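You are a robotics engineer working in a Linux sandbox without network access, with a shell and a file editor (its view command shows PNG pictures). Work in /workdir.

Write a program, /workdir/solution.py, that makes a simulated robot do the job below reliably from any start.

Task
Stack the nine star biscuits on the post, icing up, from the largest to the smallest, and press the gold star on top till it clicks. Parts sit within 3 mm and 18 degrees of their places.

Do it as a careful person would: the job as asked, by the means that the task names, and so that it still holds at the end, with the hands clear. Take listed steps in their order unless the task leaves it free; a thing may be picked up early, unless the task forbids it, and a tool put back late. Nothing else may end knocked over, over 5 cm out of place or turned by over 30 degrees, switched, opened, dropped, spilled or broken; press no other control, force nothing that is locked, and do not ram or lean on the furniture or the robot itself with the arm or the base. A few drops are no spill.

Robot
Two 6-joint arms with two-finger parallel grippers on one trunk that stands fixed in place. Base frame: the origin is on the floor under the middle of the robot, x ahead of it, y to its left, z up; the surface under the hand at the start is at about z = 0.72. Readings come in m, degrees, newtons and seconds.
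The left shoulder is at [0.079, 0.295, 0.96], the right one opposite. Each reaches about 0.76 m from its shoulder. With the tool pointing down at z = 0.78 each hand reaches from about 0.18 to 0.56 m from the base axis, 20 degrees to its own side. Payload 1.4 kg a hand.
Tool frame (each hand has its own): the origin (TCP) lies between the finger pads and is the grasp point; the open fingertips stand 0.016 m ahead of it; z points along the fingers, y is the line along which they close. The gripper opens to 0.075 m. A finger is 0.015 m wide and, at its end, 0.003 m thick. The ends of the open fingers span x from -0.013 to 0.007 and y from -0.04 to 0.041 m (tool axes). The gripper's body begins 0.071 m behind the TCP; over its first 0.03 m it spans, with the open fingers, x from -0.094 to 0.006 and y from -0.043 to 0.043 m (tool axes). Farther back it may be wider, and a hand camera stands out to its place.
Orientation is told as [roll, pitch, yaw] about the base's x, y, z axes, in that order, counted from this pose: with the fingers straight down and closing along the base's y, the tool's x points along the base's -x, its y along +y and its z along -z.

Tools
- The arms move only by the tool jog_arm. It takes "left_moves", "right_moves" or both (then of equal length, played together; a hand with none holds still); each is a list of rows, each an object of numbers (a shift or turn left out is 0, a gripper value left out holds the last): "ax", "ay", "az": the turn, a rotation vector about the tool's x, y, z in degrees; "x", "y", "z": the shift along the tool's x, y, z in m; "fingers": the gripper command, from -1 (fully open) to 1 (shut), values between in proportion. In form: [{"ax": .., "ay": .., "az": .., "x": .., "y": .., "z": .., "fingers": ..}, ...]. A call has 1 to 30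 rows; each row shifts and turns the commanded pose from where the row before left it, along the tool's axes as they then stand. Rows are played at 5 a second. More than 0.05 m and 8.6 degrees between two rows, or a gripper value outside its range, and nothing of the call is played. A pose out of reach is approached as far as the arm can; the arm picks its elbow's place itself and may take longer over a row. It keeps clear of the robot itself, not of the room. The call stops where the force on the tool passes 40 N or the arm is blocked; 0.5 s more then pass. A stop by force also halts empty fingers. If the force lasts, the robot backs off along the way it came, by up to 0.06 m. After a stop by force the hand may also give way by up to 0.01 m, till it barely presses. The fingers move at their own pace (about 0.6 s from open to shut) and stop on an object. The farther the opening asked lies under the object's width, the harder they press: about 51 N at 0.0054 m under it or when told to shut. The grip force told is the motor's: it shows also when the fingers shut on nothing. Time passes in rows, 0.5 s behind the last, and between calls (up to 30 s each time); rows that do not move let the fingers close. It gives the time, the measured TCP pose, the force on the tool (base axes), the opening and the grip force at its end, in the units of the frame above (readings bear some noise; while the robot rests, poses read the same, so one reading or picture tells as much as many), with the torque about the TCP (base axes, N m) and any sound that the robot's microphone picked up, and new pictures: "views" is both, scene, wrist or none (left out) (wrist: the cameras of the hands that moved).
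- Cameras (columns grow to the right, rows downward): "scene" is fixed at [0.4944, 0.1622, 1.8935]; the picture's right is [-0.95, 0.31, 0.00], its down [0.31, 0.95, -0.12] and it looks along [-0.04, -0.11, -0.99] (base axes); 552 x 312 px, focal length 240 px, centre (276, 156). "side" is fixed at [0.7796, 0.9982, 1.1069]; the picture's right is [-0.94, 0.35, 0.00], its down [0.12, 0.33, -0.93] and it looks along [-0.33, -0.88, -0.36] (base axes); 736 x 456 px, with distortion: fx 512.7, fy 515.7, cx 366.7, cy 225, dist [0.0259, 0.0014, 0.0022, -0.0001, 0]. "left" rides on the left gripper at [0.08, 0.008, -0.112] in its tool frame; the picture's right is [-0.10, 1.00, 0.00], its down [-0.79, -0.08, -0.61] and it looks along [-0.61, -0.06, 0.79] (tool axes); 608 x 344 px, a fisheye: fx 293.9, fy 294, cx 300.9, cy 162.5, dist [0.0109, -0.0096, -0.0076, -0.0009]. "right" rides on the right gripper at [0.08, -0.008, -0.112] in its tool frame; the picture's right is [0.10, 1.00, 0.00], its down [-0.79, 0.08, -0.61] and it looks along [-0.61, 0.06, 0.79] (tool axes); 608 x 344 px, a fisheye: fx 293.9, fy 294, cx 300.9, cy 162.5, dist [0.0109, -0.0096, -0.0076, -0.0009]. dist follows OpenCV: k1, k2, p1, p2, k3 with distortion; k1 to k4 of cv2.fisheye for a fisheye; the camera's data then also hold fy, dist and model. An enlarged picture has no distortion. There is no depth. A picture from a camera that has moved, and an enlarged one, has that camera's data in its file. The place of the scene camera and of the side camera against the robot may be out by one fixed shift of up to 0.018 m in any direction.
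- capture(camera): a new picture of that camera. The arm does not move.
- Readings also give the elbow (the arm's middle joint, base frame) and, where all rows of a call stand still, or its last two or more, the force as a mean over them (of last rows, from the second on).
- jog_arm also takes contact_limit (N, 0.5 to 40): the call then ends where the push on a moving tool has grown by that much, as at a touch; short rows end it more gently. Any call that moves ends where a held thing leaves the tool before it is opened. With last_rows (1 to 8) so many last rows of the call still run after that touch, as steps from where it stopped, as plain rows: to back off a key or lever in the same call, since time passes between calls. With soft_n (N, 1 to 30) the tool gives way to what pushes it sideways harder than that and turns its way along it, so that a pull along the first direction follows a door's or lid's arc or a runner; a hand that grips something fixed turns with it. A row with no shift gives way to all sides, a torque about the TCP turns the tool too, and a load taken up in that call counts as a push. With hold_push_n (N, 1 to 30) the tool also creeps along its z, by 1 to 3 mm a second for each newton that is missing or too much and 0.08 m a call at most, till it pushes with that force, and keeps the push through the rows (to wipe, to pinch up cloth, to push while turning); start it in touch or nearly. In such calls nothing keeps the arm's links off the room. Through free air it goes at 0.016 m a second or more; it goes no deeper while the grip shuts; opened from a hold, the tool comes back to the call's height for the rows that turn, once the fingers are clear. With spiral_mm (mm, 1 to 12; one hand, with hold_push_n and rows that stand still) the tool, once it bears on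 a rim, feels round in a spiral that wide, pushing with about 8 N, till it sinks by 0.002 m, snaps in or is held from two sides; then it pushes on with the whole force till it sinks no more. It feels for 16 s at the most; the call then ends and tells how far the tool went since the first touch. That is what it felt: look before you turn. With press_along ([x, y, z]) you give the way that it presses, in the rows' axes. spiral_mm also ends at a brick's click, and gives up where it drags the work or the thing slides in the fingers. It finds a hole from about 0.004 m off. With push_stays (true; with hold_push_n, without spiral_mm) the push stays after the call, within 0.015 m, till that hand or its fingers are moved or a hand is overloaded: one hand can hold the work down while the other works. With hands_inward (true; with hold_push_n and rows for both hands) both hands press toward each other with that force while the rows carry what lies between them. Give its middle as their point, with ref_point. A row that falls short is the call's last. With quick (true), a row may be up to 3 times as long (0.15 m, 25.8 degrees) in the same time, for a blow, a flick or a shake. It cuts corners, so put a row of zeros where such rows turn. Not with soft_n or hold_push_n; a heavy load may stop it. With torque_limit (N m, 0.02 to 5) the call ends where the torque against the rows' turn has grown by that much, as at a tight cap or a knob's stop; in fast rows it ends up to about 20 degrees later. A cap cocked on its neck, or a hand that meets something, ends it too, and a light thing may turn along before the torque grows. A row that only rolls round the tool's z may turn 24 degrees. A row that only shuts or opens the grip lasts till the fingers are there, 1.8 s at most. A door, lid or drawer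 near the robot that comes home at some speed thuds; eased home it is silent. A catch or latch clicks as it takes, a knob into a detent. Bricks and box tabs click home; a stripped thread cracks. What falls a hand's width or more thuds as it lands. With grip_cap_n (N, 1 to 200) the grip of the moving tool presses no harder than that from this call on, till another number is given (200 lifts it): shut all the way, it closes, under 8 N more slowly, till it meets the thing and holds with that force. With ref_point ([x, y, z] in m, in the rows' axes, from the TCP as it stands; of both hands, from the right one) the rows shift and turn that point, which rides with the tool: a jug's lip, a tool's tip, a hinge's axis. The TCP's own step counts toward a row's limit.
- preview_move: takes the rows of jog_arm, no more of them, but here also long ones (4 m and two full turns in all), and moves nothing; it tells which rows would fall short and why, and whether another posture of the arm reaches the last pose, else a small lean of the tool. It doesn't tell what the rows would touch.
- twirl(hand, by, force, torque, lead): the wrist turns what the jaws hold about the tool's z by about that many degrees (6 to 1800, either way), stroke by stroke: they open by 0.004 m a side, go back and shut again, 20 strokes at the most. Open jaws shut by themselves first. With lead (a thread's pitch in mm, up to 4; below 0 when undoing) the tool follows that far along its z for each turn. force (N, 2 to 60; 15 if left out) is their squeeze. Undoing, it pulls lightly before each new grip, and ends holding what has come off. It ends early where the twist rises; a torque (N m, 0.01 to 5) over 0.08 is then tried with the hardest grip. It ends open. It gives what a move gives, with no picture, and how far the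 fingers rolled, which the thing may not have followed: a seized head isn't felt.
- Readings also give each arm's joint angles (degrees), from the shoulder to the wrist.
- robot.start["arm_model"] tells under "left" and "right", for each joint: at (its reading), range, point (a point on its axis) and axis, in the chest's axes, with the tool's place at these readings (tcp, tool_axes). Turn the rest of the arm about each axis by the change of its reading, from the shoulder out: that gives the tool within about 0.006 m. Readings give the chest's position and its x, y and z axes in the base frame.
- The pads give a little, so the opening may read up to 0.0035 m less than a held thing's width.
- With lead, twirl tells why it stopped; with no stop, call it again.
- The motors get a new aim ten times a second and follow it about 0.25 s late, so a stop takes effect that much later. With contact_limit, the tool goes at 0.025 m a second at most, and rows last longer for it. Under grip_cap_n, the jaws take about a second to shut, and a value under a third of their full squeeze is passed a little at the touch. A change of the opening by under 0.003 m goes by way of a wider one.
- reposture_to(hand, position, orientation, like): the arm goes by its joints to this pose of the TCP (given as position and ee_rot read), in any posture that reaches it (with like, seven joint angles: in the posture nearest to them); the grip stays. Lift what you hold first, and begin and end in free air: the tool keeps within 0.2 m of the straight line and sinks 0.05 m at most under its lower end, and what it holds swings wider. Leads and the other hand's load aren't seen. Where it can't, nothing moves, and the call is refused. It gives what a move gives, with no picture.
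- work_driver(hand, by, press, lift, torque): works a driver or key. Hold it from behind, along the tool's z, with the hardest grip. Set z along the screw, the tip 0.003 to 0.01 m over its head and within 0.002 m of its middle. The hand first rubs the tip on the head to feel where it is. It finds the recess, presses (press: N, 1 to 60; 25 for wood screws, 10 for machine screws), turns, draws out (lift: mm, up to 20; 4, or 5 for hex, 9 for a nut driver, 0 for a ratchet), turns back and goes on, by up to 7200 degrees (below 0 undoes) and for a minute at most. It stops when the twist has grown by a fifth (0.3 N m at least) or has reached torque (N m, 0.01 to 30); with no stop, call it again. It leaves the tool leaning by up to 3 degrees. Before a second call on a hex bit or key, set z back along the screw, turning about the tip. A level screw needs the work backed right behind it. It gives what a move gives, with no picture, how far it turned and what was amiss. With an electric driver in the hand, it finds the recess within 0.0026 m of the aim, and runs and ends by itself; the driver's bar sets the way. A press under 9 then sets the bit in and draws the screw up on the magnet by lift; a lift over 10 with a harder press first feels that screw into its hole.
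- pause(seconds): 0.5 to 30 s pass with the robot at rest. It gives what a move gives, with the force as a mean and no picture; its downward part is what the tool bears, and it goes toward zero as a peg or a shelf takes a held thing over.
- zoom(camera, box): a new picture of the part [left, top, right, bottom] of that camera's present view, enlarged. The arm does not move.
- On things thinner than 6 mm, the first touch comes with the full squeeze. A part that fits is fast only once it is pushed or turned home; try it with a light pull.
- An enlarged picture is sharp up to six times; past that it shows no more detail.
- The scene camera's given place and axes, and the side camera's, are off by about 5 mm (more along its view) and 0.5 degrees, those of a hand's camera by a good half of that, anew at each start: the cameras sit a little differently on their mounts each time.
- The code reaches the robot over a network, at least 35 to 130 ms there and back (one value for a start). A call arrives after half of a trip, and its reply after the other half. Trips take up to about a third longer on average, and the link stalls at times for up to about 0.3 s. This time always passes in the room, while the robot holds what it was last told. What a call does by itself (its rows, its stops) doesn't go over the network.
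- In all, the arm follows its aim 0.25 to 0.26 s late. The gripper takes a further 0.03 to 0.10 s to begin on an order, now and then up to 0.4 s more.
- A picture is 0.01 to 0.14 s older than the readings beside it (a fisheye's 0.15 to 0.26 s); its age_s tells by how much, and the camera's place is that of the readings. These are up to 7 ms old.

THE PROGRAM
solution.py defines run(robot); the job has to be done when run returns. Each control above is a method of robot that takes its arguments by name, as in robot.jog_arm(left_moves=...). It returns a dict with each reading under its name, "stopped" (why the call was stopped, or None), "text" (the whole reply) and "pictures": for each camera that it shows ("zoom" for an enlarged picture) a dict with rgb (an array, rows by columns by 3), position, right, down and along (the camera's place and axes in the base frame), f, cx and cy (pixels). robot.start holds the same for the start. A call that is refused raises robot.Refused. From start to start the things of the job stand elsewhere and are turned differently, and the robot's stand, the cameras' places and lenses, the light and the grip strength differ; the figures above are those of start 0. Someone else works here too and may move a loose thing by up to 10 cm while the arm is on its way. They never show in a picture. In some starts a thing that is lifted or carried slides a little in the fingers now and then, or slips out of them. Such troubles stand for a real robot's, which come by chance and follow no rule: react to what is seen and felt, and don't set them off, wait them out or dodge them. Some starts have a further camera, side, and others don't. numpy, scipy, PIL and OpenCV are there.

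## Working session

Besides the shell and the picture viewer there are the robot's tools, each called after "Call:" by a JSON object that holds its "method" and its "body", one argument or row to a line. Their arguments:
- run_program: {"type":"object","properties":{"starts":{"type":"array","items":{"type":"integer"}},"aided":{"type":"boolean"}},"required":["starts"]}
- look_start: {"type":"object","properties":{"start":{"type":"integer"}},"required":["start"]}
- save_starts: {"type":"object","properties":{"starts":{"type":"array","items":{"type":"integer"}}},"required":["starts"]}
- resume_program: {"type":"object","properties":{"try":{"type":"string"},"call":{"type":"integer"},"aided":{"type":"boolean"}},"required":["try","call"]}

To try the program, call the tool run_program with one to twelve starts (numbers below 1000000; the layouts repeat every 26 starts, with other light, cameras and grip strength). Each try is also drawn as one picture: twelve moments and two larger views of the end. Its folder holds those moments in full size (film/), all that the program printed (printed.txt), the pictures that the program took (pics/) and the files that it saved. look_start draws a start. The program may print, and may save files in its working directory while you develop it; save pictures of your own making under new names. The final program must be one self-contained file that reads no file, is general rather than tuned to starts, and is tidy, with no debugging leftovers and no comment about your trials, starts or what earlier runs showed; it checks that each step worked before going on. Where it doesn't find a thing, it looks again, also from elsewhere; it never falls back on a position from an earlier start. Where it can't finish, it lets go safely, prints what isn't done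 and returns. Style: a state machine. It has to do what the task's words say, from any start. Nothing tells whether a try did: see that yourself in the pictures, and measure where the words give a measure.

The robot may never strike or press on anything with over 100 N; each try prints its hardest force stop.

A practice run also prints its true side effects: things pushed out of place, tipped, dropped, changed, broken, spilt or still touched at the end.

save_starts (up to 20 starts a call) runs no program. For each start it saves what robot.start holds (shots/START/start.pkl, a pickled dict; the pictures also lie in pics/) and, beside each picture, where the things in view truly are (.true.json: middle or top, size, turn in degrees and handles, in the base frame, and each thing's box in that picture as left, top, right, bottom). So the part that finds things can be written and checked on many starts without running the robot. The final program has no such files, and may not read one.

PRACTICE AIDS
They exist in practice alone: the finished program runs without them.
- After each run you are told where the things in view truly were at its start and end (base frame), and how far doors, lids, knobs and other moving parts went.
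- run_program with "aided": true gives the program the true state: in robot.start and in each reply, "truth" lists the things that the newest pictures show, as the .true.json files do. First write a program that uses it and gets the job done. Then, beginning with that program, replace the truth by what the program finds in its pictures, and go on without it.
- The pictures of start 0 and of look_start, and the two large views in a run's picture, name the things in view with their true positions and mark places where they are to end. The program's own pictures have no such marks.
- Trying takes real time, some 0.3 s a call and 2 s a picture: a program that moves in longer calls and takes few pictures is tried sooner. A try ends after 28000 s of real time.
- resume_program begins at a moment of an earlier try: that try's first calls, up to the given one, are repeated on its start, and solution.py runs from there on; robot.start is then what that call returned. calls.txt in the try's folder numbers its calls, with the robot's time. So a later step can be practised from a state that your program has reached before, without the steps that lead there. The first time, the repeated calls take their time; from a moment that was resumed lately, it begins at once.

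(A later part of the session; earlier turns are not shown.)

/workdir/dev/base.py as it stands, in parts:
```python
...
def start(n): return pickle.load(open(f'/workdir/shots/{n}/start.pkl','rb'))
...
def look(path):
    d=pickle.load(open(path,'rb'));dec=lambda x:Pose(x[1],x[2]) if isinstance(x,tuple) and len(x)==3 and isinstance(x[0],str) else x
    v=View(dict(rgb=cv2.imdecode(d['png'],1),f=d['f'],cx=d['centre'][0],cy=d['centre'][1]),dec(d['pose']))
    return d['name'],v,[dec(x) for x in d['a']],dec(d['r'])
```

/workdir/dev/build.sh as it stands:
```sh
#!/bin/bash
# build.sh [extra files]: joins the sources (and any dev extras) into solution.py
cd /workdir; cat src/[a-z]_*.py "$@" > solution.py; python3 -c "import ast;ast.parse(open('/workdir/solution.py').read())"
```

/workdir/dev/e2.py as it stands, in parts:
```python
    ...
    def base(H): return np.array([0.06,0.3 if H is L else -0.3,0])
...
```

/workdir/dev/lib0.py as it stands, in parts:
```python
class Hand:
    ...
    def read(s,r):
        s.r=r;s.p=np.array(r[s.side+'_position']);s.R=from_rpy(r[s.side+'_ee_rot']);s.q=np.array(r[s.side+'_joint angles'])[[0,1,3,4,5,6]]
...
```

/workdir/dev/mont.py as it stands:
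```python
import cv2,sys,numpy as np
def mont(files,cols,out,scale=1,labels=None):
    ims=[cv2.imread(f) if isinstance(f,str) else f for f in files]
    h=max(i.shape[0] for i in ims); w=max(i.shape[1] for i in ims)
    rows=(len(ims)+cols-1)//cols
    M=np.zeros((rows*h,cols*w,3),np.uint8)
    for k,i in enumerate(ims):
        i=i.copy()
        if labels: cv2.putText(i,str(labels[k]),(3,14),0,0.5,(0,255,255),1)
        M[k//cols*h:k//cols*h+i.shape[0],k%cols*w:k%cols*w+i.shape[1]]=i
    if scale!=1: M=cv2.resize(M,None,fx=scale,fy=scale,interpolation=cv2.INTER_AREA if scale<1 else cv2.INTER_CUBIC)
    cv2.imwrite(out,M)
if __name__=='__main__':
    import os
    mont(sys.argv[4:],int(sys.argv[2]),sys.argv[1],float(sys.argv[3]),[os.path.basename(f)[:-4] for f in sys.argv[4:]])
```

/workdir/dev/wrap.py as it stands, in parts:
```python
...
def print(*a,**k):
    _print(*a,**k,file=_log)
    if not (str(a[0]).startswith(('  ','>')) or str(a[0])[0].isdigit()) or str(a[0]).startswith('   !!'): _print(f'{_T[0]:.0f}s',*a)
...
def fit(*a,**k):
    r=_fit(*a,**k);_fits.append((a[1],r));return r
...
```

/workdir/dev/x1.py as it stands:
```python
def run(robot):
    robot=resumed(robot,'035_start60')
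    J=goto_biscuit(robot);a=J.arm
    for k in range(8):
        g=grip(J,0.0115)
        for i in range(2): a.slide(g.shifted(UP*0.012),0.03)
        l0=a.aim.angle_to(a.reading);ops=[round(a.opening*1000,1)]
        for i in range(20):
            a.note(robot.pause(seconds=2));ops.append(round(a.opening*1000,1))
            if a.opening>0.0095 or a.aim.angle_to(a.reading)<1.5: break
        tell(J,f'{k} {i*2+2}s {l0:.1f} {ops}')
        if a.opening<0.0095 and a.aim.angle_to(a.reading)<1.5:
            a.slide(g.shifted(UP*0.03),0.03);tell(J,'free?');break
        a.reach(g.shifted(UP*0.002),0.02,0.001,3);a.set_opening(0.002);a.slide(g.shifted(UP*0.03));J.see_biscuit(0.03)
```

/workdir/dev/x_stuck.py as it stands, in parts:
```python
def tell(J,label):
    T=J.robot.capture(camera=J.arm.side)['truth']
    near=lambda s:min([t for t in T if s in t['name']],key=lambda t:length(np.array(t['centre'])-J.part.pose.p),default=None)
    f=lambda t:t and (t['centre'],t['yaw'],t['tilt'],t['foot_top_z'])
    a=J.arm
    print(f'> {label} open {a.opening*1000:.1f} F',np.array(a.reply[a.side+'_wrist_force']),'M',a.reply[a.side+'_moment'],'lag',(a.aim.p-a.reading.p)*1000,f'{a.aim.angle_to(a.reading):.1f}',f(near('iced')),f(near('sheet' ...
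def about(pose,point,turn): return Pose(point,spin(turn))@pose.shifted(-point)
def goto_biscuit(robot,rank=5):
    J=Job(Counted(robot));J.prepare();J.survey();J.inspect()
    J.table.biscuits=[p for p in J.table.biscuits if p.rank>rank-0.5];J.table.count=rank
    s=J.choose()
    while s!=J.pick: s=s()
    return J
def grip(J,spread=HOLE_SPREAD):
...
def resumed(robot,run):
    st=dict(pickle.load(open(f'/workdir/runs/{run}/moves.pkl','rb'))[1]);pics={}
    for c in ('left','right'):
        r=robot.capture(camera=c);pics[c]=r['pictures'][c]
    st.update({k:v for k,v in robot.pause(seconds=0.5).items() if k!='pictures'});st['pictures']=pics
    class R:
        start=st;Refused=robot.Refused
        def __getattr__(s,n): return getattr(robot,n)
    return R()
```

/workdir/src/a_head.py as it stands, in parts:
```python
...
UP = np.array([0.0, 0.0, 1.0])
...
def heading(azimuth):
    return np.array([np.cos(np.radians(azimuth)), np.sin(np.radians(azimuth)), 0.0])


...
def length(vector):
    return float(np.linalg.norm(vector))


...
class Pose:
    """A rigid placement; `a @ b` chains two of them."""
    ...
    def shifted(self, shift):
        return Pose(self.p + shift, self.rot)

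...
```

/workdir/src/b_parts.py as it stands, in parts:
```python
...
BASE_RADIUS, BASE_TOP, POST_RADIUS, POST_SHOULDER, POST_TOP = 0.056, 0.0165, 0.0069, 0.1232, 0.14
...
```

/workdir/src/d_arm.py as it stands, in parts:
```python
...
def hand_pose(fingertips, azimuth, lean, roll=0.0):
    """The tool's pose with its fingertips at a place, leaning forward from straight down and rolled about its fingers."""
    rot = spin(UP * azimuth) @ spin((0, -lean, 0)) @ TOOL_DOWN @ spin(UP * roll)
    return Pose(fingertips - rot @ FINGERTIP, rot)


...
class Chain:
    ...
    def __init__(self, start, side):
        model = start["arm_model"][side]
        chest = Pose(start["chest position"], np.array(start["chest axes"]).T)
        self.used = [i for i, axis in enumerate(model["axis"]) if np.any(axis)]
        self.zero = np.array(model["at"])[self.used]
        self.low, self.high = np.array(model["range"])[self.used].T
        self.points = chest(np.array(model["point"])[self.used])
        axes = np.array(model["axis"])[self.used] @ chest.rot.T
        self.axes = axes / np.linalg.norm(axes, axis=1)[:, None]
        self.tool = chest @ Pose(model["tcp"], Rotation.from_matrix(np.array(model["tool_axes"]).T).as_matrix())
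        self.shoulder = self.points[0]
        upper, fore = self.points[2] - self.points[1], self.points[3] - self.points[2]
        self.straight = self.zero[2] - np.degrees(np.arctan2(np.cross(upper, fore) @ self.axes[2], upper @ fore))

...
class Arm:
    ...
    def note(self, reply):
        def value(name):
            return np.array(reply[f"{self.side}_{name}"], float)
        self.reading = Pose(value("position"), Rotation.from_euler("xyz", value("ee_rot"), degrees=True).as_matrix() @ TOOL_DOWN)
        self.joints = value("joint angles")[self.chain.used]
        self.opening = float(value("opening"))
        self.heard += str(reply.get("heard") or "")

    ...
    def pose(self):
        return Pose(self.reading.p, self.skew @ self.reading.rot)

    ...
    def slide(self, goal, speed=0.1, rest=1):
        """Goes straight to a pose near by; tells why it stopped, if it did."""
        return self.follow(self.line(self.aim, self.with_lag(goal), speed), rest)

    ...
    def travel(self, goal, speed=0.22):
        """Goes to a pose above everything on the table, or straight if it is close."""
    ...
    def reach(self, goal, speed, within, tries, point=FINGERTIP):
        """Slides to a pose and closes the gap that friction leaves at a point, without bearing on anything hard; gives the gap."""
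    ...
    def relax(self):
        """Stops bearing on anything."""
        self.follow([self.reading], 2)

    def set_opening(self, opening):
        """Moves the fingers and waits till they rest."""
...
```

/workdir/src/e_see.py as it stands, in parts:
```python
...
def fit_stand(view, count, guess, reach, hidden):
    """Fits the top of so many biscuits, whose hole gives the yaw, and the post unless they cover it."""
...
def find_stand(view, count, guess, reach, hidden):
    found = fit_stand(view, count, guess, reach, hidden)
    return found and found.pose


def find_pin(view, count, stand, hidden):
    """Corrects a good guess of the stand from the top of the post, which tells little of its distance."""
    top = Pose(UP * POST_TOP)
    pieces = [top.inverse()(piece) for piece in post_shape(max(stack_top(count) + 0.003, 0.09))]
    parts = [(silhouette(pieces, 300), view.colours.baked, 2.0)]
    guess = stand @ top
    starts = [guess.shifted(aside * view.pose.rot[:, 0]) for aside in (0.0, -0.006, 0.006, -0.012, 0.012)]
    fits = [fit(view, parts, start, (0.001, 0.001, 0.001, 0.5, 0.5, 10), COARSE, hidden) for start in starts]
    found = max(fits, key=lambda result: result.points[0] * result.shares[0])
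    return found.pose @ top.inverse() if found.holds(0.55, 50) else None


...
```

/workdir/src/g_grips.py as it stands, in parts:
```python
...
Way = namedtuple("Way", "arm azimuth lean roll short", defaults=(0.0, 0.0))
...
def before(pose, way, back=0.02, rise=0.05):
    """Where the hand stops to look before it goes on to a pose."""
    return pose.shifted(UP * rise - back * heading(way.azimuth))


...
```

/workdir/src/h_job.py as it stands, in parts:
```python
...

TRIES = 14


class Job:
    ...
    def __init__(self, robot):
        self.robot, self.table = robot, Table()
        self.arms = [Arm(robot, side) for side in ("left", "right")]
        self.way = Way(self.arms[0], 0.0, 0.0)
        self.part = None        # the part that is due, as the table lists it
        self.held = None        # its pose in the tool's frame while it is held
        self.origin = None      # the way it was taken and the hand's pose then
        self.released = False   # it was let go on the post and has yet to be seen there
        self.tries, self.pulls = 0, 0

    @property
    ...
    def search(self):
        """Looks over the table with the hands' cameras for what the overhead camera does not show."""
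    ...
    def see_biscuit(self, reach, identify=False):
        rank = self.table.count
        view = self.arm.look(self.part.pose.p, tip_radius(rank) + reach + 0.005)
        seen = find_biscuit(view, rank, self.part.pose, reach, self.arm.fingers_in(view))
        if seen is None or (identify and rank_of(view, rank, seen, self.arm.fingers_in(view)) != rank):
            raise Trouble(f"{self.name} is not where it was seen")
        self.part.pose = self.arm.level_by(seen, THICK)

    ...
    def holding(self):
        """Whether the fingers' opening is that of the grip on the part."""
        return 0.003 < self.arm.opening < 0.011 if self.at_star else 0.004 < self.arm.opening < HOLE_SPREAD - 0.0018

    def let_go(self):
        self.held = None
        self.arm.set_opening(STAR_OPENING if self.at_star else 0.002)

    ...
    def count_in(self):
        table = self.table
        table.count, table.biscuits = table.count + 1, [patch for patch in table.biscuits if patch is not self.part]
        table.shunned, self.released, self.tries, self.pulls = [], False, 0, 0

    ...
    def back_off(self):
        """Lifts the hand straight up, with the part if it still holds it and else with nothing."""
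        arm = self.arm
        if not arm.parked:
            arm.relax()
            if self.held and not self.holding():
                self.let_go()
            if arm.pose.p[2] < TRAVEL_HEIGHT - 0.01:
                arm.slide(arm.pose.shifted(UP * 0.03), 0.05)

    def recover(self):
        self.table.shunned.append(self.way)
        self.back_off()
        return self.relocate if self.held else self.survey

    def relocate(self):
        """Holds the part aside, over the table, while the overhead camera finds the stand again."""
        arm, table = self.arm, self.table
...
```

```bash
cd /workdir; python3 - <<'E'
import pickle,re
st=pickle.load(open('shots/8/start.pkl','rb'))
s=open('dev/x_stuck.py').read()
import json,numpy as np
m=json.loads(json.dumps(st['arm_model'],default=lambda x:np.asarray(x).tolist()))
s=s.replace("st=dict(pickle.load(open(f'/workdir/runs/{run}/moves.pkl','rb'))[1]);pics={}",f"st={{'arm_model':{m!r}}};pics={{}}")
open('dev/x_stuck.py','w').write(s)
print([k for k in st if k!='pictures'])
E
dev/build.sh dev/wrap.py dev/x_stuck.py dev/x1.py
```

```text
['stopped', 'text', 't', 'left_position', 'left_ee_rot', 'left_wrist_force', 'left_moment', 'left_opening', 'left_finger_force', 'left_joint angles', 'left_elbow', 'right_position', 'right_ee_rot', 'right_wrist_force', 'right_moment', 'right_opening', 'right_finger_force', 'right_joint angles', 'right_elbow', 'chest position', 'chest axes', 'arm_model']
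```

Call:
{"method": "resume_program", "body": {
  "try": "035_start60",
  "call": 330,
  "aided": true
}}

```text
start 60: the program ran to its end; ended at 1871 s after 278 calls; force stops 0; side effects: none; picture: runs/037_start60/film.png
truly, at the start (base frame, m): iced star biscuit middle [0.633, -0.053, 0.73], turned 103.0 degrees; iced star biscuit middle [0.534, 0.509, 0.73], turned -160.0 degrees; iced star biscuit middle [0.566, 0.372, 0.73], turned -52.0 degrees; iced star biscuit middle [0.635, -0.216, 0.73], turned -64.0 degrees; iced star biscuit middle [0.508, -0.267, 0.73], turned -59.0 degrees; iced star biscuit middle [0.368, 0.48, 0.731], turned 49.0 degrees; iced star biscuit middle [0.634, 0.178, 0.726], turned -150.0 degrees; iced star biscuit middle [0.492, -0.063, 0.726], turned -40.0 degrees; iced star biscuit middle [0.34, 0.095, 0.726], turned 54.0 degrees; gold star finial middle [0.381, -0.144, 0.743], turned 87.0 degrees; biscuit tree stand middle [0.47, 0.13, 0.79], turned -90.0 degrees; baking sheet middle [0.603, -0.164, 0.724], turned -111.0 degrees; baking sheet middle [0.493, 0.451, 0.724], turned -71.0 degrees
truly, at the end (base frame, m): iced star biscuit middle [0.633, -0.053, 0.73], turned 103.0 degrees; iced star biscuit middle [0.439, 0.457, 0.73], turned -153.0 degrees; iced star biscuit middle [0.488, 0.325, 0.73], turned -44.0 degrees; iced star biscuit middle [0.635, -0.216, 0.73], turned -64.0 degrees; iced star biscuit middle [0.508, -0.267, 0.73], turned -59.0 degrees; iced star biscuit middle [0.289, 0.427, 0.732], turned 51.0 degrees; iced star biscuit middle [0.634, 0.178, 0.726], turned -150.0 degrees; iced star biscuit middle [0.492, -0.063, 0.726], turned -40.0 degrees; iced star biscuit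 middle [0.34, 0.095, 0.726], turned 54.0 degrees; gold star finial middle [0.381, -0.144, 0.743], turned 87.0 degrees; baking sheet middle [0.415, 0.4, 0.724], turned -69.0 degrees; biscuit tree stand middle [0.47, 0.13, 0.79], turned -90.0 degrees
```

```bash
cd /workdir; d=$(ls -d runs/037*); echo $d; grep '^>\|!!' $d/log.txt | sed 's/M \[[^]]*\] //; s/ F \[[^]]*\]//; s/ lag \[[^]]*\]//' | cut -c1-290
```

```text
runs/037_start60
> 0 10s 2.9 [6.8, 6.8, 6.8, 6.8, 7.0, 11.0] open 11.0 2.4 ([0.31, 0.439, 0.732], 51.0, 1, [0.725, 0.739]) ([0.435, 0.413, 0.724], -69.0, 0, [0.72, 0.729])
> 1 20s 2.8 [6.8, 6.8, 6.8, 7.0, 7.0, 7.0, 7.0, 7.0, 7.0, 7.0, 11.0] open 11.0 2.1 ([0.305, 0.436, 0.732], 51.0, 1, [0.725, 0.739]) ([0.431, 0.41, 0.724], -69.0, 0, [0.72, 0.729])
> 2 22s 3.2 [6.8, 6.8, 6.8, 6.8, 6.8, 6.8, 6.8, 7.0, 7.0, 7.0, 7.0, 11.0] open 11.0 1.6 ([0.299, 0.433, 0.732], 51.0, 1, [0.725, 0.739]) ([0.425, 0.407, 0.724], -69.0, 0, [0.72, 0.729])
> 3 26s 2.7 [6.8, 6.8, 7.0, 7.0, 7.0, 7.0, 7.0, 7.0, 7.0, 7.0, 7.0, 7.2, 7.2, 11.0] open 11.0 1.9 ([0.295, 0.429, 0.732], 52.0, 1, [0.725, 0.739]) ([0.421, 0.405, 0.724], -68.0, 0, [0.72, 0.729])
> 4 28s 3.1 [6.8, 7.0, 7.0, 7.0, 7.0, 7.0, 7.0, 7.0, 7.0, 7.0, 7.2, 7.2, 7.2, 7.2, 11.0] open 11.0 1.0 ([0.289, 0.426, 0.732], 52.0, 1, [0.726, 0.739]) ([0.415, 0.402, 0.724], -68.0, 0, [0.72, 0.729])
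> 5 40s 2.4 [7.0, 7.0, 7.0, 7.0, 7.0, 7.0, 7.2, 7.2, 7.2, 7.2, 7.2, 7.2, 7.2, 7.4, 7.4, 7.4, 7.4, 7.4, 7.6, 7.8, 8.0] open 8.0 2.3 ([0.281, 0.421, 0.738], 53.0, 2, [0.73, 0.745]) ([0.407, 0.399, 0.727], -67.0, 1, [0.72, 0.734])
> 6 40s 2.5 [7.0, 7.0, 7.0, 7.0, 7.0, 7.0, 7.0, 7.0, 7.2, 7.2, 7.2, 7.2, 7.2, 7.2, 7.2, 7.4, 7.4, 7.4, 7.4, 7.4, 7.6] open 7.6 2.4 ([0.283, 0.422, 0.739], 52.0, 2, [0.732, 0.747]) ([0.409, 0.397, 0.728], -68.0, 2, [0.72, 0.736])
> 7 40s 2.1 [6.8, 7.0, 7.0, 7.0, 7.0, 7.0, 7.0, 7.0, 7.0, 7.0, 7.2, 7.2, 7.2, 7.2, 7.2, 7.4, 7.4, 7.4, 7.4, 7.4, 7.6] open 7.6 2.1 ([0.283, 0.423, 0.738], 52.0, 1, [0.731, 0.745]) ([0.409, 0.398, 0.727], -68.0, 1, [0.72, 0.734])
```

```bash
cd /workdir; cat > dev/x1.py <<'E'
def run(robot):
    robot=resumed(robot,'035_start60')
    J=goto_biscuit(robot);a=J.arm
    g=grip(J,0.0115)
    for ang in (15,-15,0):
        a.slide(about(g,J.part.pose.p,UP*ang).shifted(UP*0.004),0.03,3);tell(J,f'twist {ang}')
    a.reach(g.shifted(UP*0.002),0.02,0.001,3);a.set_opening(0.002);a.slide(g.shifted(UP*0.03));J.see_biscuit(0.03)
    a.set_opening(0.0)
    way=Way(a,35,20)
    for az,r in ((201,0.027),(261,0.027),(141,0.027)):
        a.travel(before(hand_pose(J.part.pose.p,way.azimuth,way.lean),way,0.0,0.04));J.see_biscuit(0.03)
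        g=hand_pose(J.part.pose.p+r*heading(az),way.azimuth,way.lean)
        a.reach(g.shifted(UP*0.006),0.04,0.001,4)
        for i in range(12):
            if a.slide(Pose(np.r_[g.p[:2],a.pose.p[2]-0.006],g.rot),0.03) or a.reply['left_wrist_force'][2]>15: break
        tell(J,f'press {az} {i}')
        a.note(robot.pause(seconds=10))
        a.relax();a.slide(a.pose.shifted(UP*0.03));tell(J,'up')
E
dev/build.sh dev/wrap.py dev/x_stuck.py dev/x1.py
```

```text
(no output)
```

Call:
{"method": "resume_program", "body": {
  "try": "035_start60",
  "call": 330,
  "aided": true
}}

```text
start 60: the program ran to its end; ended at 1512 s after 93 calls; force stops 1, the hardest at 40 N; side effects: none; picture: runs/038_start60/film.png
truly, at the start (base frame, m): iced star biscuit middle [0.633, -0.053, 0.73], turned 103.0 degrees; iced star biscuit middle [0.534, 0.509, 0.73], turned -160.0 degrees; iced star biscuit middle [0.566, 0.372, 0.73], turned -52.0 degrees; iced star biscuit middle [0.635, -0.216, 0.73], turned -64.0 degrees; iced star biscuit middle [0.508, -0.267, 0.73], turned -59.0 degrees; iced star biscuit middle [0.368, 0.48, 0.731], turned 49.0 degrees; iced star biscuit middle [0.634, 0.178, 0.726], turned -150.0 degrees; iced star biscuit middle [0.492, -0.063, 0.726], turned -40.0 degrees; iced star biscuit middle [0.34, 0.095, 0.726], turned 54.0 degrees; gold star finial middle [0.381, -0.144, 0.743], turned 87.0 degrees; biscuit tree stand middle [0.47, 0.13, 0.79], turned -90.0 degrees; baking sheet middle [0.603, -0.164, 0.724], turned -111.0 degrees; baking sheet middle [0.493, 0.451, 0.724], turned -71.0 degrees
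truly, at the end (base frame, m): iced star biscuit middle [0.633, -0.053, 0.73], turned 103.0 degrees; iced star biscuit middle [0.471, 0.461, 0.73], turned -158.0 degrees; iced star biscuit middle [0.506, 0.324, 0.73], turned -50.0 degrees; iced star biscuit middle [0.635, -0.216, 0.73], turned -64.0 degrees; iced star biscuit middle [0.508, -0.267, 0.73], turned -59.0 degrees; iced star biscuit middle [0.316, 0.443, 0.731], turned 46.0 degrees; iced star biscuit middle [0.634, 0.178, 0.726], turned -150.0 degrees; iced star biscuit middle [0.492, -0.063, 0.726], turned -40.0 degrees; iced star biscuit middle [0.34, 0.095, 0.726], turned 54.0 degrees; gold star finial middle [0.381, -0.144, 0.743], turned 87.0 degrees; baking sheet middle [0.44, 0.406, 0.724], turned -74.0 degrees; biscuit tree stand middle [0.47, 0.13, 0.79], turned -90.0 degrees
1447s    !! None stopped in row 1 (left hand): the force on the tool passed its limit at 40 N (the readings are from after the stop); the commanded pose is now the measured one
```

```bash
cd /workdir; d=$(ls -d runs/038*); echo $d; grep '^>\|!!' $d/log.txt | sed 's/M \[[^]]*\] //; s/ lag \[[^]]*\]//' | cut -c1-200
```

```text
runs/038_start60
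> twist 15 open 6.8 F [-1.2  0.9  0.1] 2.1 ([0.315, 0.435, 0.732], 59.0, 1, [0.726, 0.739]) ([0.443, 0.427, 0.724], -61.0, 0, [0.72, 0.729])
> twist -15 open 6.8 F [ 0.8  0.4 -2.4] 2.1 ([0.309, 0.44, 0.733], 37.0, 1, [0.726, 0.74]) ([0.424, 0.384, 0.725], -83.0, 0, [0.72, 0.73])
> twist 0 open 7.0 F [-1.   0.4 -2.4] 3.2 ([0.313, 0.434, 0.733], 46.0, 1, [0.726, 0.74]) ([0.436, 0.397, 0.725], -74.0, 0, [0.72, 0.729])
   !! None stopped in row 1 (left hand): the force on the tool passed its limit at 40 N (the readings are from after the stop); the commanded pose is now the measured one
> press 201 3 open 0.0 F [-0.6  0.1  0.4] 0.0 ([0.318, 0.44, 0.732], 47.0, 1, [0.725, 0.739]) ([0.442, 0.404, 0.724], -73.0, 0, [0.72, 0.729])
> up open 0.0 F [-0.4 -0.1 -1.5] 0.8 ([0.318, 0.44, 0.732], 47.0, 1, [0.725, 0.739]) ([0.442, 0.404, 0.724], -73.0, 0, [0.72, 0.729])
> press 261 4 open 0.0 F [-2.9 -3.8 19.8] 3.2 ([0.315, 0.441, 0.731], 47.0, 1, [0.724, 0.739]) ([0.439, 0.405, 0.724], -73.0, 0, [0.72, 0.729])
> up open 0.0 F [ 0.2 -0.6 -0.9] 0.8 ([0.316, 0.442, 0.731], 47.0, 1, [0.724, 0.739]) ([0.439, 0.406, 0.724], -73.0, 0, [0.72, 0.729])
> press 141 11 open 0.0 F [ 0.3 -0.2 10.9] 21.9 ([0.316, 0.442, 0.731], 46.0, 0, [0.724, 0.737]) ([0.44, 0.406, 0.724], -74.0, 0, [0.72, 0.729])
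> up open 0.0 F [ 0.  -1.2 -1. ] 15.4 ([0.316, 0.443, 0.731], 46.0, 1, [0.724, 0.737]) ([0.44, 0.406, 0.724], -74.0, 0, [0.72, 0.729])
```

```bash
cd /workdir; cat dev/base.py; grep -n "pin \|is not\|slipped" runs/027_start68/log.txt | tail -12 | cut -c1-150; echo; grep -h "slipped\|did not get" runs/027_start60/log.txt | cut -c1-200; grep -n "k=5" runs/027_start60/log.txt | head -12
```

```text
import glob,pickle,json,sys,time
for f in sorted(glob.glob('/workdir/src/[a-z]_*.py')): exec(compile(open(f).read(),f,'exec'))
from PIL import Image
np.set_printoptions(precision=1,suppress=True,linewidth=220)
def start(n): return pickle.load(open(f'/workdir/shots/{n}/start.pkl','rb'))
def truth(n):
    T={}
    for f in glob.glob(f'/workdir/shots/{n}/pics/*.true.json'):
        d=json.load(open(f));d=d if isinstance(d,list) else d['things']
        for t in d: T[(t['name'],tuple(t['centre']))]=t
    T=list(T.values())
    B=sorted([t for t in T if 'iced' in t['name']],key=lambda t:-max(t['size'][:2]))
    one=lambda s:([t for t in T if s in t['name']]+[None])[0]
    return B,one('stand'),one('finial'),[t for t in T if 'sheet' in t['name']]
def picture(run,n,name='zoom'):
    f=glob.glob(f'/workdir/runs/{run}_*/pics/{n:03d}_{name}.json')[0];d=json.load(open(f));d['rgb']=np.array(Image.open(f[:-4]+'png').convert('RGB'));return d
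def draw(view,items):
    im=view.rgb[...,::-1].copy()
    for o,pose,col in items:
        for a in view.project(pose(o(view,pose)[0])): cv2.circle(im,(int(a[0]),int(a[1])),1,col,-1)
    return im
sys.path.insert(0,'/workdir/dev');from mont import mont
class Obj: pass
def look(path):
    d=pickle.load(open(path,'rb'));dec=lambda x:Pose(x[1],x[2]) if isinstance(x,tuple) and len(x)==3 and isinstance(x[0],str) else x
    v=View(dict(rgb=cv2.imdecode(d['png'],1),f=d['f'],cx=d['centre'][0],cy=d['centre'][1]),dec(d['pose']))
    return d['name'],v,[dec(x) for x in d['a']],dec(d['r'])
39:   [18] pin [1.0] 171 [ 0.7 -0.4  1.7] [ 0.2  0.2 -2. ]
57:   [27] pin [1.0] 166 [-0.1 -1.2  1.6] [-0.1  0.3  3.7]
75:   [36] pin [0.99] 198 [-1.9  5.3  1.5] [-0.1  0.2  0.1]
95:   [47] pin [0.98] 200 [-1.1  2.8  0.9] [-0.   0.2 -1.1]
115:   [58] pin [0.97] 196 [-2.3  4.1  1.2] [0.2 0.5 2.5]
135:   [69] pin [0.8] 184 [-0.5 -1.7  0.6] [-0.3  0.3  1.4]
152:   [78] pin [0.71] 132 [-0.3  0.3  0.8] [0.1 0.4 1.7]
169:   [87] pin [0.32] 48 None
170:thread: the pin is not under the biscuit
178:   [91] pin [0.35] 53 None
179:thread: the pin is not under the biscuit
187:   [95] pin [0.71] 106 [0.6 0.9 1. ] [-0.3  0.4 -2. ]

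carry: biscuit 6 slipped from the fingers
carry: biscuit 6 slipped from the fingers
carry: biscuit 6 slipped from the fingers
carry: biscuit 6 slipped from the fingers
carry: biscuit 6 slipped from the fingers
carry: biscuit 6 slipped from the fingers
carry: biscuit 6 slipped from the fingers
95:222s approach k=5 left az=49 lean=42 r0 s0 open=2.0 calls=143
97:226s pick k=5 left az=51 lean=42 r0 s0 open=2.0 calls=145
100:238s carry k=5 left az=51 lean=42 r0 s0 open=7.2 calls=152
102:242s recover k=5 left az=-26 lean=42 r0 s0 open=10.0 calls=154
103:245s survey k=5 left az=-26 lean=42 r0 s0 open=2.0 calls=156
105:249s inspect k=5 left az=-26 lean=42 r0 s0 open=2.0 calls=164
107:255s approach k=5 left az=51 lean=42 r0 s0 open=2.0 calls=166
109:259s pick k=5 left az=53 lean=42 r0 s0 open=2.0 calls=168
112:268s carry k=5 left az=53 lean=42 r0 s0 open=7.2 calls=177
114:274s recover k=5 left az=33 lean=42 r0 s0 open=10.0 calls=179
115:278s survey k=5 left az=33 lean=42 r0 s0 open=2.0 calls=182
117:283s inspect k=5 left az=33 lean=42 r0 s0 open=2.0 calls=190
```

```bash
cd /workdir; cat > /tmp/q1.py <<'E'
exec(open('/workdir/dev/base.py').read())
import re
rows=[]
for d in sorted(glob.glob('/workdir/runs/02[67]_*')+glob.glob('/workdir/runs/032_*')):
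    for m in re.finditer(r'\[(\d+)\] pin \[([\d.]+)\] (\d+)',open(d+'/log.txt').read()):
        n=int(m[1]);name,v,a,r=look(f'{d}/look_{n:03d}.pkl')
        if a[0]>=7:
            s=find_stand(v,a[0],a[1],0.01,a[2])
            f=fit_stand(v,a[0],a[1],0.01,a[2])
            t=lambda p:p(UP*POST_TOP)
            print(d[-11:],n,a[0],m[2],m[3],'pin',r and (t(r)-t(a[1]))*1000,'stand',s and (t(s)-t(a[1]))*1000,f and np.round(f.shares,2))
E
python3 /tmp/q1.py | awk '$3==8' ; python3 dev/mont.py dev/m.png 3 0.8 runs/027_start68/ov_087.jpg runs/027_start68/ov_091.jpg runs/027_start68/ov_095.jpg
```

```text
026_start32 80 8 0.71 104 pin [ 1.4 -1.5  1.2] stand [ 1.9 -1.2  0.4] [0.8 0.6]
026_start36 83 8 0.71 104 pin [-0.8 -1.5  0.8] stand [-0.4 -1.7 -0.2] [0.8 0.5]
026_start54 96 8 0.71 107 pin [-0.8  0.9  0.4] stand [-0.4  1.3 -0.1] [0.8 0.7]
026_start57 83 8 0.7 105 pin [0.2 0.  0.8] stand [-0.1  0.1  0.3] [0.8 0.6]
026_start66 91 8 0.71 105 pin [1.5 1.5 1.1] stand [2.1 1.6 0.3] [0.8 0.3]
026_start71 86 8 0.7 105 pin [-0.5 -0.9  0.6] stand [-0.2 -1.5 -0.2] [0.8 0.3]
027_start55 87 8 0.72 106 pin [ 0.1 -0.2  1. ] stand [ 1.1  0.3 -0.2] [0.8 0.6]
027_start56 81 8 0.72 106 pin [ 0.7 -1.3  0.7] stand [ 1.1 -1.1 -0. ] [0.8 0.6]
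027_start59 81 8 0.73 109 pin [ 0.1 -0.3  1.1] stand [ 1.2 -0.8 -0.2] [0.8 0.5]
027_start61 79 8 0.72 106 pin [0.7 0.5 1. ] stand [1.2 0.2 0.2] [0.8 0.6]
027_start63 81 8 0.72 107 pin [1.6 1.8 1.3] stand [2.4 0.8 0.1] [0.8 0.3]
027_start64 89 8 0.71 105 pin [1.1 2.1 0.2] stand [ 1.5  1.5 -0.6] [0.8 0.4]
027_start65 79 8 0.73 109 pin [-0.  -0.4  1. ] stand [ 0.5 -1.1 -0. ] [0.8 0.3]
027_start67 83 8 0.76 118 pin [0.4 0.1 1.6] stand [ 1.  -0.2  0.6] [0.8 0.6]
027_start68 87 8 0.32 48 pin None stand [ 0.7 -2.7  1.4] [0.8 0.5]
027_start68 91 8 0.35 53 pin None stand [-0.9 -1.4  0.8] [0.8 0.6]
027_start68 95 8 0.71 106 pin [0.6 0.9 1. ] stand [1.2 0.7 0.1] [0.8 0.6]
027_start69 79 8 0.72 107 pin [-0.2 -0.6  0.8] stand [ 0.2 -0.7 -0.2] [0.8 0.6]
027_start70 81 8 0.72 105 pin [-0.5 -1.2  0.8] stand [ 0.1 -1.4 -0.3] [0.8 0.6]
032_start46 81 8 0.71 104 pin [-0.1  1.1  1.3] stand [0.6 1.  0.6] [0.8 0.3]
032_start47 85 8 0.73 108 pin [ 0.1 -0.2  0.6] stand [ 0.7  0.2 -0.3] [0.8 0.6]
032_start48 79 8 0.71 104 pin [ 0.  -0.1  0.6] stand [ 0.5 -0.3 -0.3] [0.8 0.6]
032_start49 79 8 0.73 107 pin [-0.1 -0.6  1.1] stand [ 0.3 -1.   0.5] [0.8 0.7]
032_start50 85 8 0.71 105 pin [0.7 0.7 0.8] stand [ 1.7 -0.  -0.4] [0.8 0.6]
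032_start51 85 8 0.69 102 pin [-0.7 -1.6  0.2] stand [-0.1 -1.8 -0.5] [0.8 0.6]
```

View /workdir/dev/m.png

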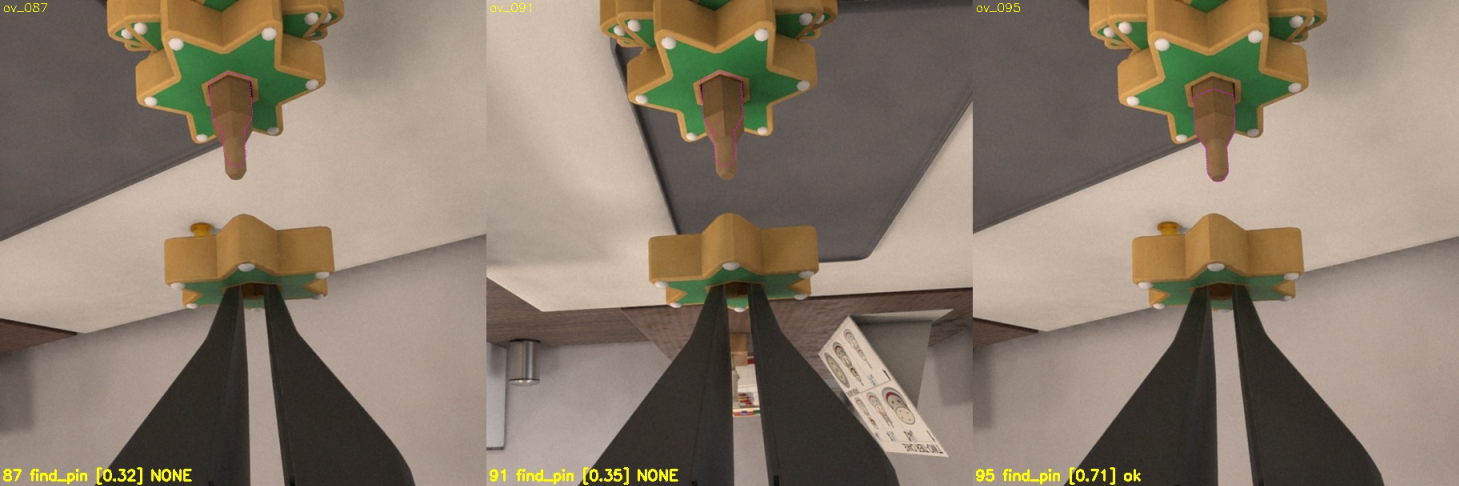

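```bash
cd /workdir; python3 - <<'E'
s=open('src/e_see.py').read()
s=s.replace("""    starts = [guess.shifted(aside * view.pose.rot[:, 0]) for aside in (0.0, -0.006, 0.006, -0.012, 0.012)]
    fits = [fit(view, parts, start, (0.001""","""    starts = [guess.shifted(aside * view.pose.rot[:, 0]) for aside in (0.0, -0.006, 0.006, -0.012, 0.012)]
    starts += [guess.shifted(rise * UP) for rise in (0.005, -0.005)]
    fits = [fit(view, parts, start, (0.001""")
open('src/e_see.py','w').write(s)
E
cat > /tmp/q2.py <<'E'
exec(open('/workdir/dev/base.py').read())
import re,collections
S=collections.defaultdict(list)
for d in sorted(glob.glob('/workdir/runs/02[67]_*')+glob.glob('/workdir/runs/032_*')):
    k=0;st=''
    for l in open(d+'/log.txt'):
        m=re.match(r'\d+s (\w+) k=(\d)',l)
        if m: st,k=m[1],int(m[2])
        m=re.search(r'\[(\d+)\] (\w+) \[([\d., ]+)\] (\d+) (.*)',l)
        if m:
            sh=[float(x) for x in m[3].split(',')]
            S[(m[2],st,k)].append((sh[0],sh[1] if len(sh)>1 else 1,int(m[4])))
            if m[2]=='pin' and k>=7:
                name,v,a,r=look(f'{d}/look_{int(m[1]):03d}.pkl');r2=find_pin(v,*a)
                if r is None or r2 is None or length(r2.p-r.p)>0.0015: print(d,m[1],r and (r(UP*POST_TOP)-a[1](UP*POST_TOP))*1000,r2 and (r2(UP*POST_TOP)-a[1](UP*POST_TOP))*1000)
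for key in sorted({k[:2] for k in S}):
    print(key,' '.join('k%d:%.2f/%.2f/%d'%(k,*np.min(S[(*key,k)],axis=0)) for k in range(10) if (*key,k) in S))
E
python3 /tmp/q2.py
```

```text
/workdir/runs/026_start32 80 [ 1.4 -1.5  1.2] [-0.3 -2.7  2.5]
/workdir/runs/026_start57 74 [-1.3 -2.1  0.7] [-2.9 -1.2  1.9]
/workdir/runs/026_start71 86 [-0.5 -0.9  0.6] [-2.1  0.1  1.8]
/workdir/runs/027_start55 87 [ 0.1 -0.2  1. ] [-1.6 -1.3  2.2]
/workdir/runs/027_start56 81 [ 0.7 -1.3  0.7] [-1.  -2.3  1.8]
/workdir/runs/027_start61 79 [0.7 0.5 1. ] [-1.   1.6  2.2]
/workdir/runs/027_start67 70 [ 1.2 -1.7  1.3] [-0.4 -2.7  2.5]
/workdir/runs/027_start68 87 None [-1.7 -1.3  3.7]
/workdir/runs/027_start68 91 None [-0.8  0.9  2.8]
/workdir/runs/027_start69 79 [-0.2 -0.6  0.8] [-1.8  0.4  1.9]
/workdir/runs/027_start70 72 [-0.4  0.2  0.7] [-2.  -0.8  1.9]
/workdir/runs/032_start46 81 [-0.1  1.1  1.3] [-1.7 -0.1  2.5]
/workdir/runs/032_start48 79 [ 0.  -0.1  0.6] [-1.8  1.   1.8]
/workdir/runs/032_start50 76 [-1.  -1.4  1.2] [-2.4 -0.4  2.3]
/workdir/runs/032_start51 76 [-1.1 -3.1  1. ] [-3.  -1.9  2.4]
/workdir/runs/032_start51 85 [-0.7 -1.6  0.2] [-2.7 -0.5  1.7]
('aside', 'thread') k0:0.86/1.00/163 k1:0.82/1.00/218 k2:0.78/1.00/170 k3:0.78/1.00/219 k4:0.46/1.00/100 k5:0.73/1.00/187 k6:0.47/1.00/92 k7:0.63/1.00/99 k8:0.59/1.00/66
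('biscuit', 'approach') k0:0.97/1.00/337 k1:0.97/1.00/350 k2:0.97/1.00/275 k3:0.94/1.00/338 k4:0.96/1.00/347 k5:0.99/1.00/355 k6:0.98/1.00/354 k7:1.00/1.00/360 k8:1.00/1.00/360
('biscuit', 'pick') k0:0.92/1.00/316 k1:0.97/1.00/336 k2:0.96/1.00/330 k3:0.94/1.00/339 k4:0.97/1.00/335 k5:0.00/1.00/0 k6:0.98/1.00/345 k7:1.00/1.00/339 k8:1.00/1.00/319
('biscuit', 'pull') k0:0.98/1.00/351 k3:0.95/1.00/329 k6:0.98/1.00/352 k8:1.00/1.00/359
('biscuit', 'scout') k0:0.99/1.00/358 k3:0.96/1.00/346 k6:0.99/1.00/358 k8:1.00/1.00/360
('held', 'carry') k0:0.59/1.00/132 k1:0.80/1.00/177 k2:0.69/1.00/152 k3:0.20/1.00/44 k4:0.70/1.00/143 k5:0.60/1.00/120 k6:0.15/1.00/26 k7:0.63/1.00/102 k8:0.55/1.00/75
('held', 'thread') k0:0.54/1.00/121 k1:0.79/1.00/176 k2:0.64/1.00/143 k3:0.17/1.00/38 k4:0.73/1.00/153 k5:0.63/1.00/134 k6:0.31/1.00/57 k7:0.68/1.00/135 k8:0.59/1.00/90
('pin', 'crown') k9:0.76/1.00/134
('pin', 'thread') k0:0.95/1.00/111 k1:0.90/1.00/138 k2:0.89/1.00/131 k3:0.86/1.00/160 k4:0.80/1.00/167 k5:0.84/1.00/172 k6:0.77/1.00/168 k7:0.71/1.00/132 k8:0.32/1.00/48
('stand', 'carry') k0:0.78/0.86/136 k1:0.84/0.67/301 k2:0.84/0.60/290 k3:0.78/0.63/279 k4:0.80/0.65/288 k5:0.77/0.65/278 k6:0.82/0.68/294 k7:0.74/0.68/268 k8:0.81/0.56/290 k9:0.87/0.41/188
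('stand', 'check') k0:0.83/0.81/286 k1:0.84/0.84/301 k2:0.78/0.79/281 k3:0.79/0.78/286 k4:0.77/0.66/277 k5:0.81/0.68/293 k6:0.75/0.69/269 k7:0.81/0.53/291 k8:0.89/0.54/319
('stand', 'crown') k9:0.52/0.13/186
('stand', 'inspect') k0:0.76/0.83/166 k3:0.81/0.84/290 k5:0.79/0.76/285
('star', 'approach_star') k9:0.68/1.00/168
('star', 'carry') k9:0.66/1.00/63
('star', 'crown') k9:0.70/1.00/79
('star', 'pick_star') k9:0.71/1.00/166
('star', 'scout') k9:0.75/1.00/156
('star', 'verify') k9:0.46/1.00/105
('yaw', 'inspect') k0:0.84/1.00/338
```

```bash
cd /workdir; python3 - <<'E'
s=open('src/e_see.py').read()
s=s.replace("""    starts = [guess.shifted(aside * view.pose.rot[:, 0]) for aside in (0.0, -0.006, 0.006, -0.012, 0.012)]
    starts += [guess.shifted(rise * UP) for rise in (0.005, -0.005)]
""","""    shifts = [(aside, 0.0) for aside in (0.0, -0.006, 0.006, -0.012, 0.012)] + [(0.0, 0.004), (0.0, -0.004)]
    starts = [guess.shifted(view.pose.rot[:, :2] @ shift) for shift in shifts]
""")
open('src/e_see.py','w').write(s)
E
python3 /tmp/q2.py | grep workdir; grep -h -A3 "verify k" runs/02[67]*/log.txt runs/032*/log.txt | grep "star \[" | sort -k3 | head -30 | cut -c1-100; grep -l "star \[0.46\]" runs/02[67]*/log.txt runs/032*/log.txt; grep -H "held \[0.[0-3]" runs/02[67]*/log.txt runs/032*/log.txt | cut -c1-100
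```

```text
/workdir/runs/027_start68 87 None [-0.9 -1.8  3.2]
/workdir/runs/027_start68 91 None [-0.9  0.1  2.4]
/workdir/runs/032_start46 70 [0.3 0.5 0.7] [-0.9 -0.2  1.5]
/workdir/runs/032_start51 76 [-1.1 -3.1  1. ] [-2.2 -2.3  1.9]
   [108] star [0.46] 105 [-8.3  5.3  1.8] [  3.3  -3.2 171.7]
   [112] star [0.53] 113 [-0.7 -5.9  2.2] [-2.2  1.8 14.8]
   [94] star [0.55] 146 [-0.8 -0.4  1. ] [ 0.5 -0.8  3.3]
   [96] star [0.57] 145 [-0.5  0.6  1.9] [-0.2 -0.9 -2.5]
   [98] star [0.57] 145 [-0.6 -0.5  1. ] [ 0.4 -0.9  2.3]
   [111] star [0.57] 145 [-7.  -2.   5.2] [ 1.2 -0.5  0.5]
   [98] star [0.59] 148 [-1.5 -0.   1.5] [ 0.5 -0.8  1. ]
   [96] star [0.64] 164 [ 0.6 -1.1  0.9] [ 0.4 -0.4  0.6]
   [106] star [0.66] 168 [-1.5 -0.7  0.7] [ 0.3 -0.7  1.5]
   [92] star [0.66] 176 [ 0.5 -0.1 -0.7] [ 0.2 -0.8  0.5]
   [111] star [0.67] 148 [-2.4  2.1 -0.9] [-1.3  1.2 16.5]
   [94] star [0.67] 180 [ 2.5 -2.5  0.3] [ 0.1 -0.2 -0.1]
   [98] star [0.69] 172 [-0.7 -1.   1.4] [ 0.6 -0.8  0.7]
   [99] star [0.69] 173 [-5.2  3.1  5.2] [-1.3 -1.1 -0.5]
   [98] star [0.69] 183 [-1.8  0.8  1.2] [ 0.5 -0.7  0.9]
   [98] star [0.72] 158 [-0.9  1.8  0.7] [ 0.2 -0.2  0. ]
   [104] star [0.78] 198 [ 0.9 -1.7  1.9] [ 0.6 -0.6  0.5]
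   [94] star [0.79] 199 [ 1.2 -3.7  1.6] [ 0.6 -0.5 -0. ]
   [98] star [0.7] 187 [ 0.3 -1.   0.6] [ 0.5 -0.8  0.7]
   [104] star [0.83] 212 [ 2.7 -3.1  0.7] [ 0.5 -0.4 -0.4]
   [94] star [0.86] 218 [-1.7  2.3  3.3] [-0.7 -1.  -0.8]
   [102] star [0.8] 202 [ 0.4 -2.4  0.9] [ 0.7 -0.8 -0.3]
   [104] star [0.9] 242 [-2.2  0.7  1.4] [ 0.4 -0.5  0.7]
runs/026_start57/log.txt
runs/026_start36/log.txt:   [62] held [0.15] 26 None
runs/026_start36/log.txt:   [64] held [0.37] 68 None
runs/026_start36/log.txt:   [66] held [0.33] 62 None
runs/026_start54/log.txt:   [43] held [0.2] 44 None
runs/026_start54/log.txt:   [45] held [0.17] 38 None
runs/026_start54/log.txt:   [47] held [0.17] 38 None
runs/026_start71/log.txt:   [65] held [0.2] 41 None
runs/026_start71/log.txt:   [67] held [0.31] 57 None
runs/026_start71/log.txt:   [69] held [0.31] 57 None
```

```bash
cd /workdir; cat > /tmp/q3.py <<'E'
import glob,re,sys,numpy as np
for d in sorted(sum([glob.glob(f'/workdir/runs/{p}_*') for p in sys.argv[1:]],[])):
    st='';out=[];big=[];tr=[]
    for l in open(d+'/log.txt'):
        m=re.match(r'\d+s (\w+) k=(\d)',l)
        if m: st,k=m[1],int(m[2])
        if re.match(r'\w+: ',l): tr.append(l.strip()[:50])
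        m=re.search(r'\[(\d+)\] (\w+) \[([\d., ]+)\] (\d+) \[(.*)\] \[(.*)\]',l)
        if m:
            p=np.linalg.norm([float(x) for x in m[5].split()]);a=np.linalg.norm([float(x) for x in m[6].split()])
            if m[2]=='star' and st in('carry','crown') and (p>2.5 or a>4): out.append(f'{st[:2]}{p:.0f}/{a:.0f}')
            if m[2]=='held' and (p>2 or a>12): big.append(f'k{k}{st[:2]}{p:.0f}/{a:.0f}')
            if m[2] in('biscuit','stand','star') and p>22: big.append(f'k{k} {m[2]} moved {p:.0f}')
    print(d[-11:],out,big,tr[:4])
E
python3 /tmp/q3.py 025 026 027 032
```

```text
025_start28 [] ['k0 stand moved 30', 'k1 biscuit moved 48', 'k1 stand moved 22', 'k3 biscuit moved 38', 'k3 biscuit moved 45', 'k3 biscuit moved 48', 'k3 biscuit moved 28', 'k3 biscuit moved 57', 'k3 stand moved 33', 'k4 biscuit moved 24', 'k5 biscuit moved 31', 'k7 biscuit moved 33', 'k7 stand moved 24', 'k8 biscuit moved 33', 'k9 star moved 47'] ['thread: the hole did not go over the pin', 'crown: the pin is not under the gold star', 'crown: the pin is not under the gold star', 'crown: the pin is not under the gold star']
025_start31 [] [] ['approach: the left arm did not get there: None', 'approach: the left arm did not get there: None', 'approach: the left arm did not get there: None', 'approach: the left arm did not get there: None']
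025_start35 ['ca3/3'] ['k0 stand moved 27'] ['pick_star: the fingers did not get to the gold sta']
025_start40 ['ca3/1', 'ca4/2', 'ca4/1'] [] ['crown: the pin is not under the gold star', 'crown: the pin is not under the gold star', 'crown: the pin is not under the gold star', 'crown: the pin is not under the gold star']
025_start45 [] [] ['crown: the pin is not under the gold star', 'crown: the pin is not under the gold star', 'crown: the pin is not under the gold star', 'crown: the pin is not under the gold star']
025_start52 ['ca4/2'] [] ['pick: biscuit 9 is not where it was seen']
026_start32 ['ca5/9', 'cr3/3'] ['k2 biscuit moved 61'] ['press: the gold star did not click']
026_start36 [] [] []
026_start54 ['ca4/0'] ['k1 stand moved 25', 'k3 biscuit moved 22', 'k3 stand moved 28', 'k3 biscuit moved 24', 'k4 biscuit moved 25', 'k4 stand moved 24', 'k7 stand moved 25', 'k9 star moved 25'] ['pick: the fingertips missed the hole of biscuit 4', 'pick: biscuit 6 is not where it was seen']
026_start57 ['ca7/12'] [] []
026_start66 [] ['k3 stand moved 22', 'k7 biscuit moved 34', 'k8 biscuit moved 23'] []
026_start71 ['ca4/2'] ['k5ca1/19'] []
027_start55 [] [] []
027_start56 [] ['k7 biscuit moved 25'] []
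027_start59 ['ca3/1'] [] []
027_start60 [] [] ['carry: biscuit 6 slipped from the fingers', 'carry: biscuit 6 slipped from the fingers', 'carry: biscuit 6 slipped from the fingers', 'carry: biscuit 6 slipped from the fingers']
027_start61 ['ca6/2'] [] []
027_start63 [] [] []
027_start64 ['ca3/1'] [] []
027_start65 [] [] []
027_start67 ['ca3/1'] ['k1 stand moved 30', 'k3 stand moved 25', 'k6 stand moved 26', 'k7 stand moved 23', 'k8 stand moved 25', 'k9 stand moved 24'] []
027_start68 ['ca4/11'] [] ['thread: the pin is not under the biscuit', 'thread: the pin is not under the biscuit']
027_start69 [] [] []
027_start70 ['ca3/0'] [] []
032_start46 ['cr3/1'] ['k0 stand moved 28', 'k3 biscuit moved 25', 'k4 stand moved 26', 'k5 stand moved 26', 'k7 stand moved 25'] []
032_start47 [] ['k0 stand moved 27', 'k1 stand moved 29', 'k3 stand moved 29', 'k5 stand moved 28', 'k8 stand moved 27'] []
032_start48 [] [] []
032_start49 ['ca3/1'] [] []
032_start50 [] [] []
032_start51 [] ['k3 biscuit moved 23', 'k7 biscuit moved 25'] []
```

```bash
cd /workdir; python3 - <<'E'
s=open('src/h_job.py').read()
s=s.replace("TRIES = 14\n","TRIES = 14      # at each part\nLOSSES = 3      # a part that leaves the fingers so often is caught on something, which more tugs would drag along\n")
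s=s.replace("        self.tries, self.pulls = 0, 0\n","        self.tries, self.pulls, self.losses = 0, 0, 0\n")
s=s.replace("table.shunned, self.released, self.tries, self.pulls = [], False, 0, 0","table.shunned, self.released, self.tries, self.pulls, self.losses = [], False, 0, 0, 0")
s=s.replace("""            if self.held and not self.holding():
                self.let_go()
""","""            if self.held and not self.holding():
                self.losses += 1
                self.let_go()
""")
s=s.replace("""        self.back_off()
        return self.relocate if self.held else self.survey
""","""        self.back_off()
        if self.losses >= LOSSES:
            return self.give_up
        return self.relocate if self.held else self.survey
""")
open('src/h_job.py','w').write(s)
E
dev/build.sh dev/wrap.py
```

```text
(no output)
```

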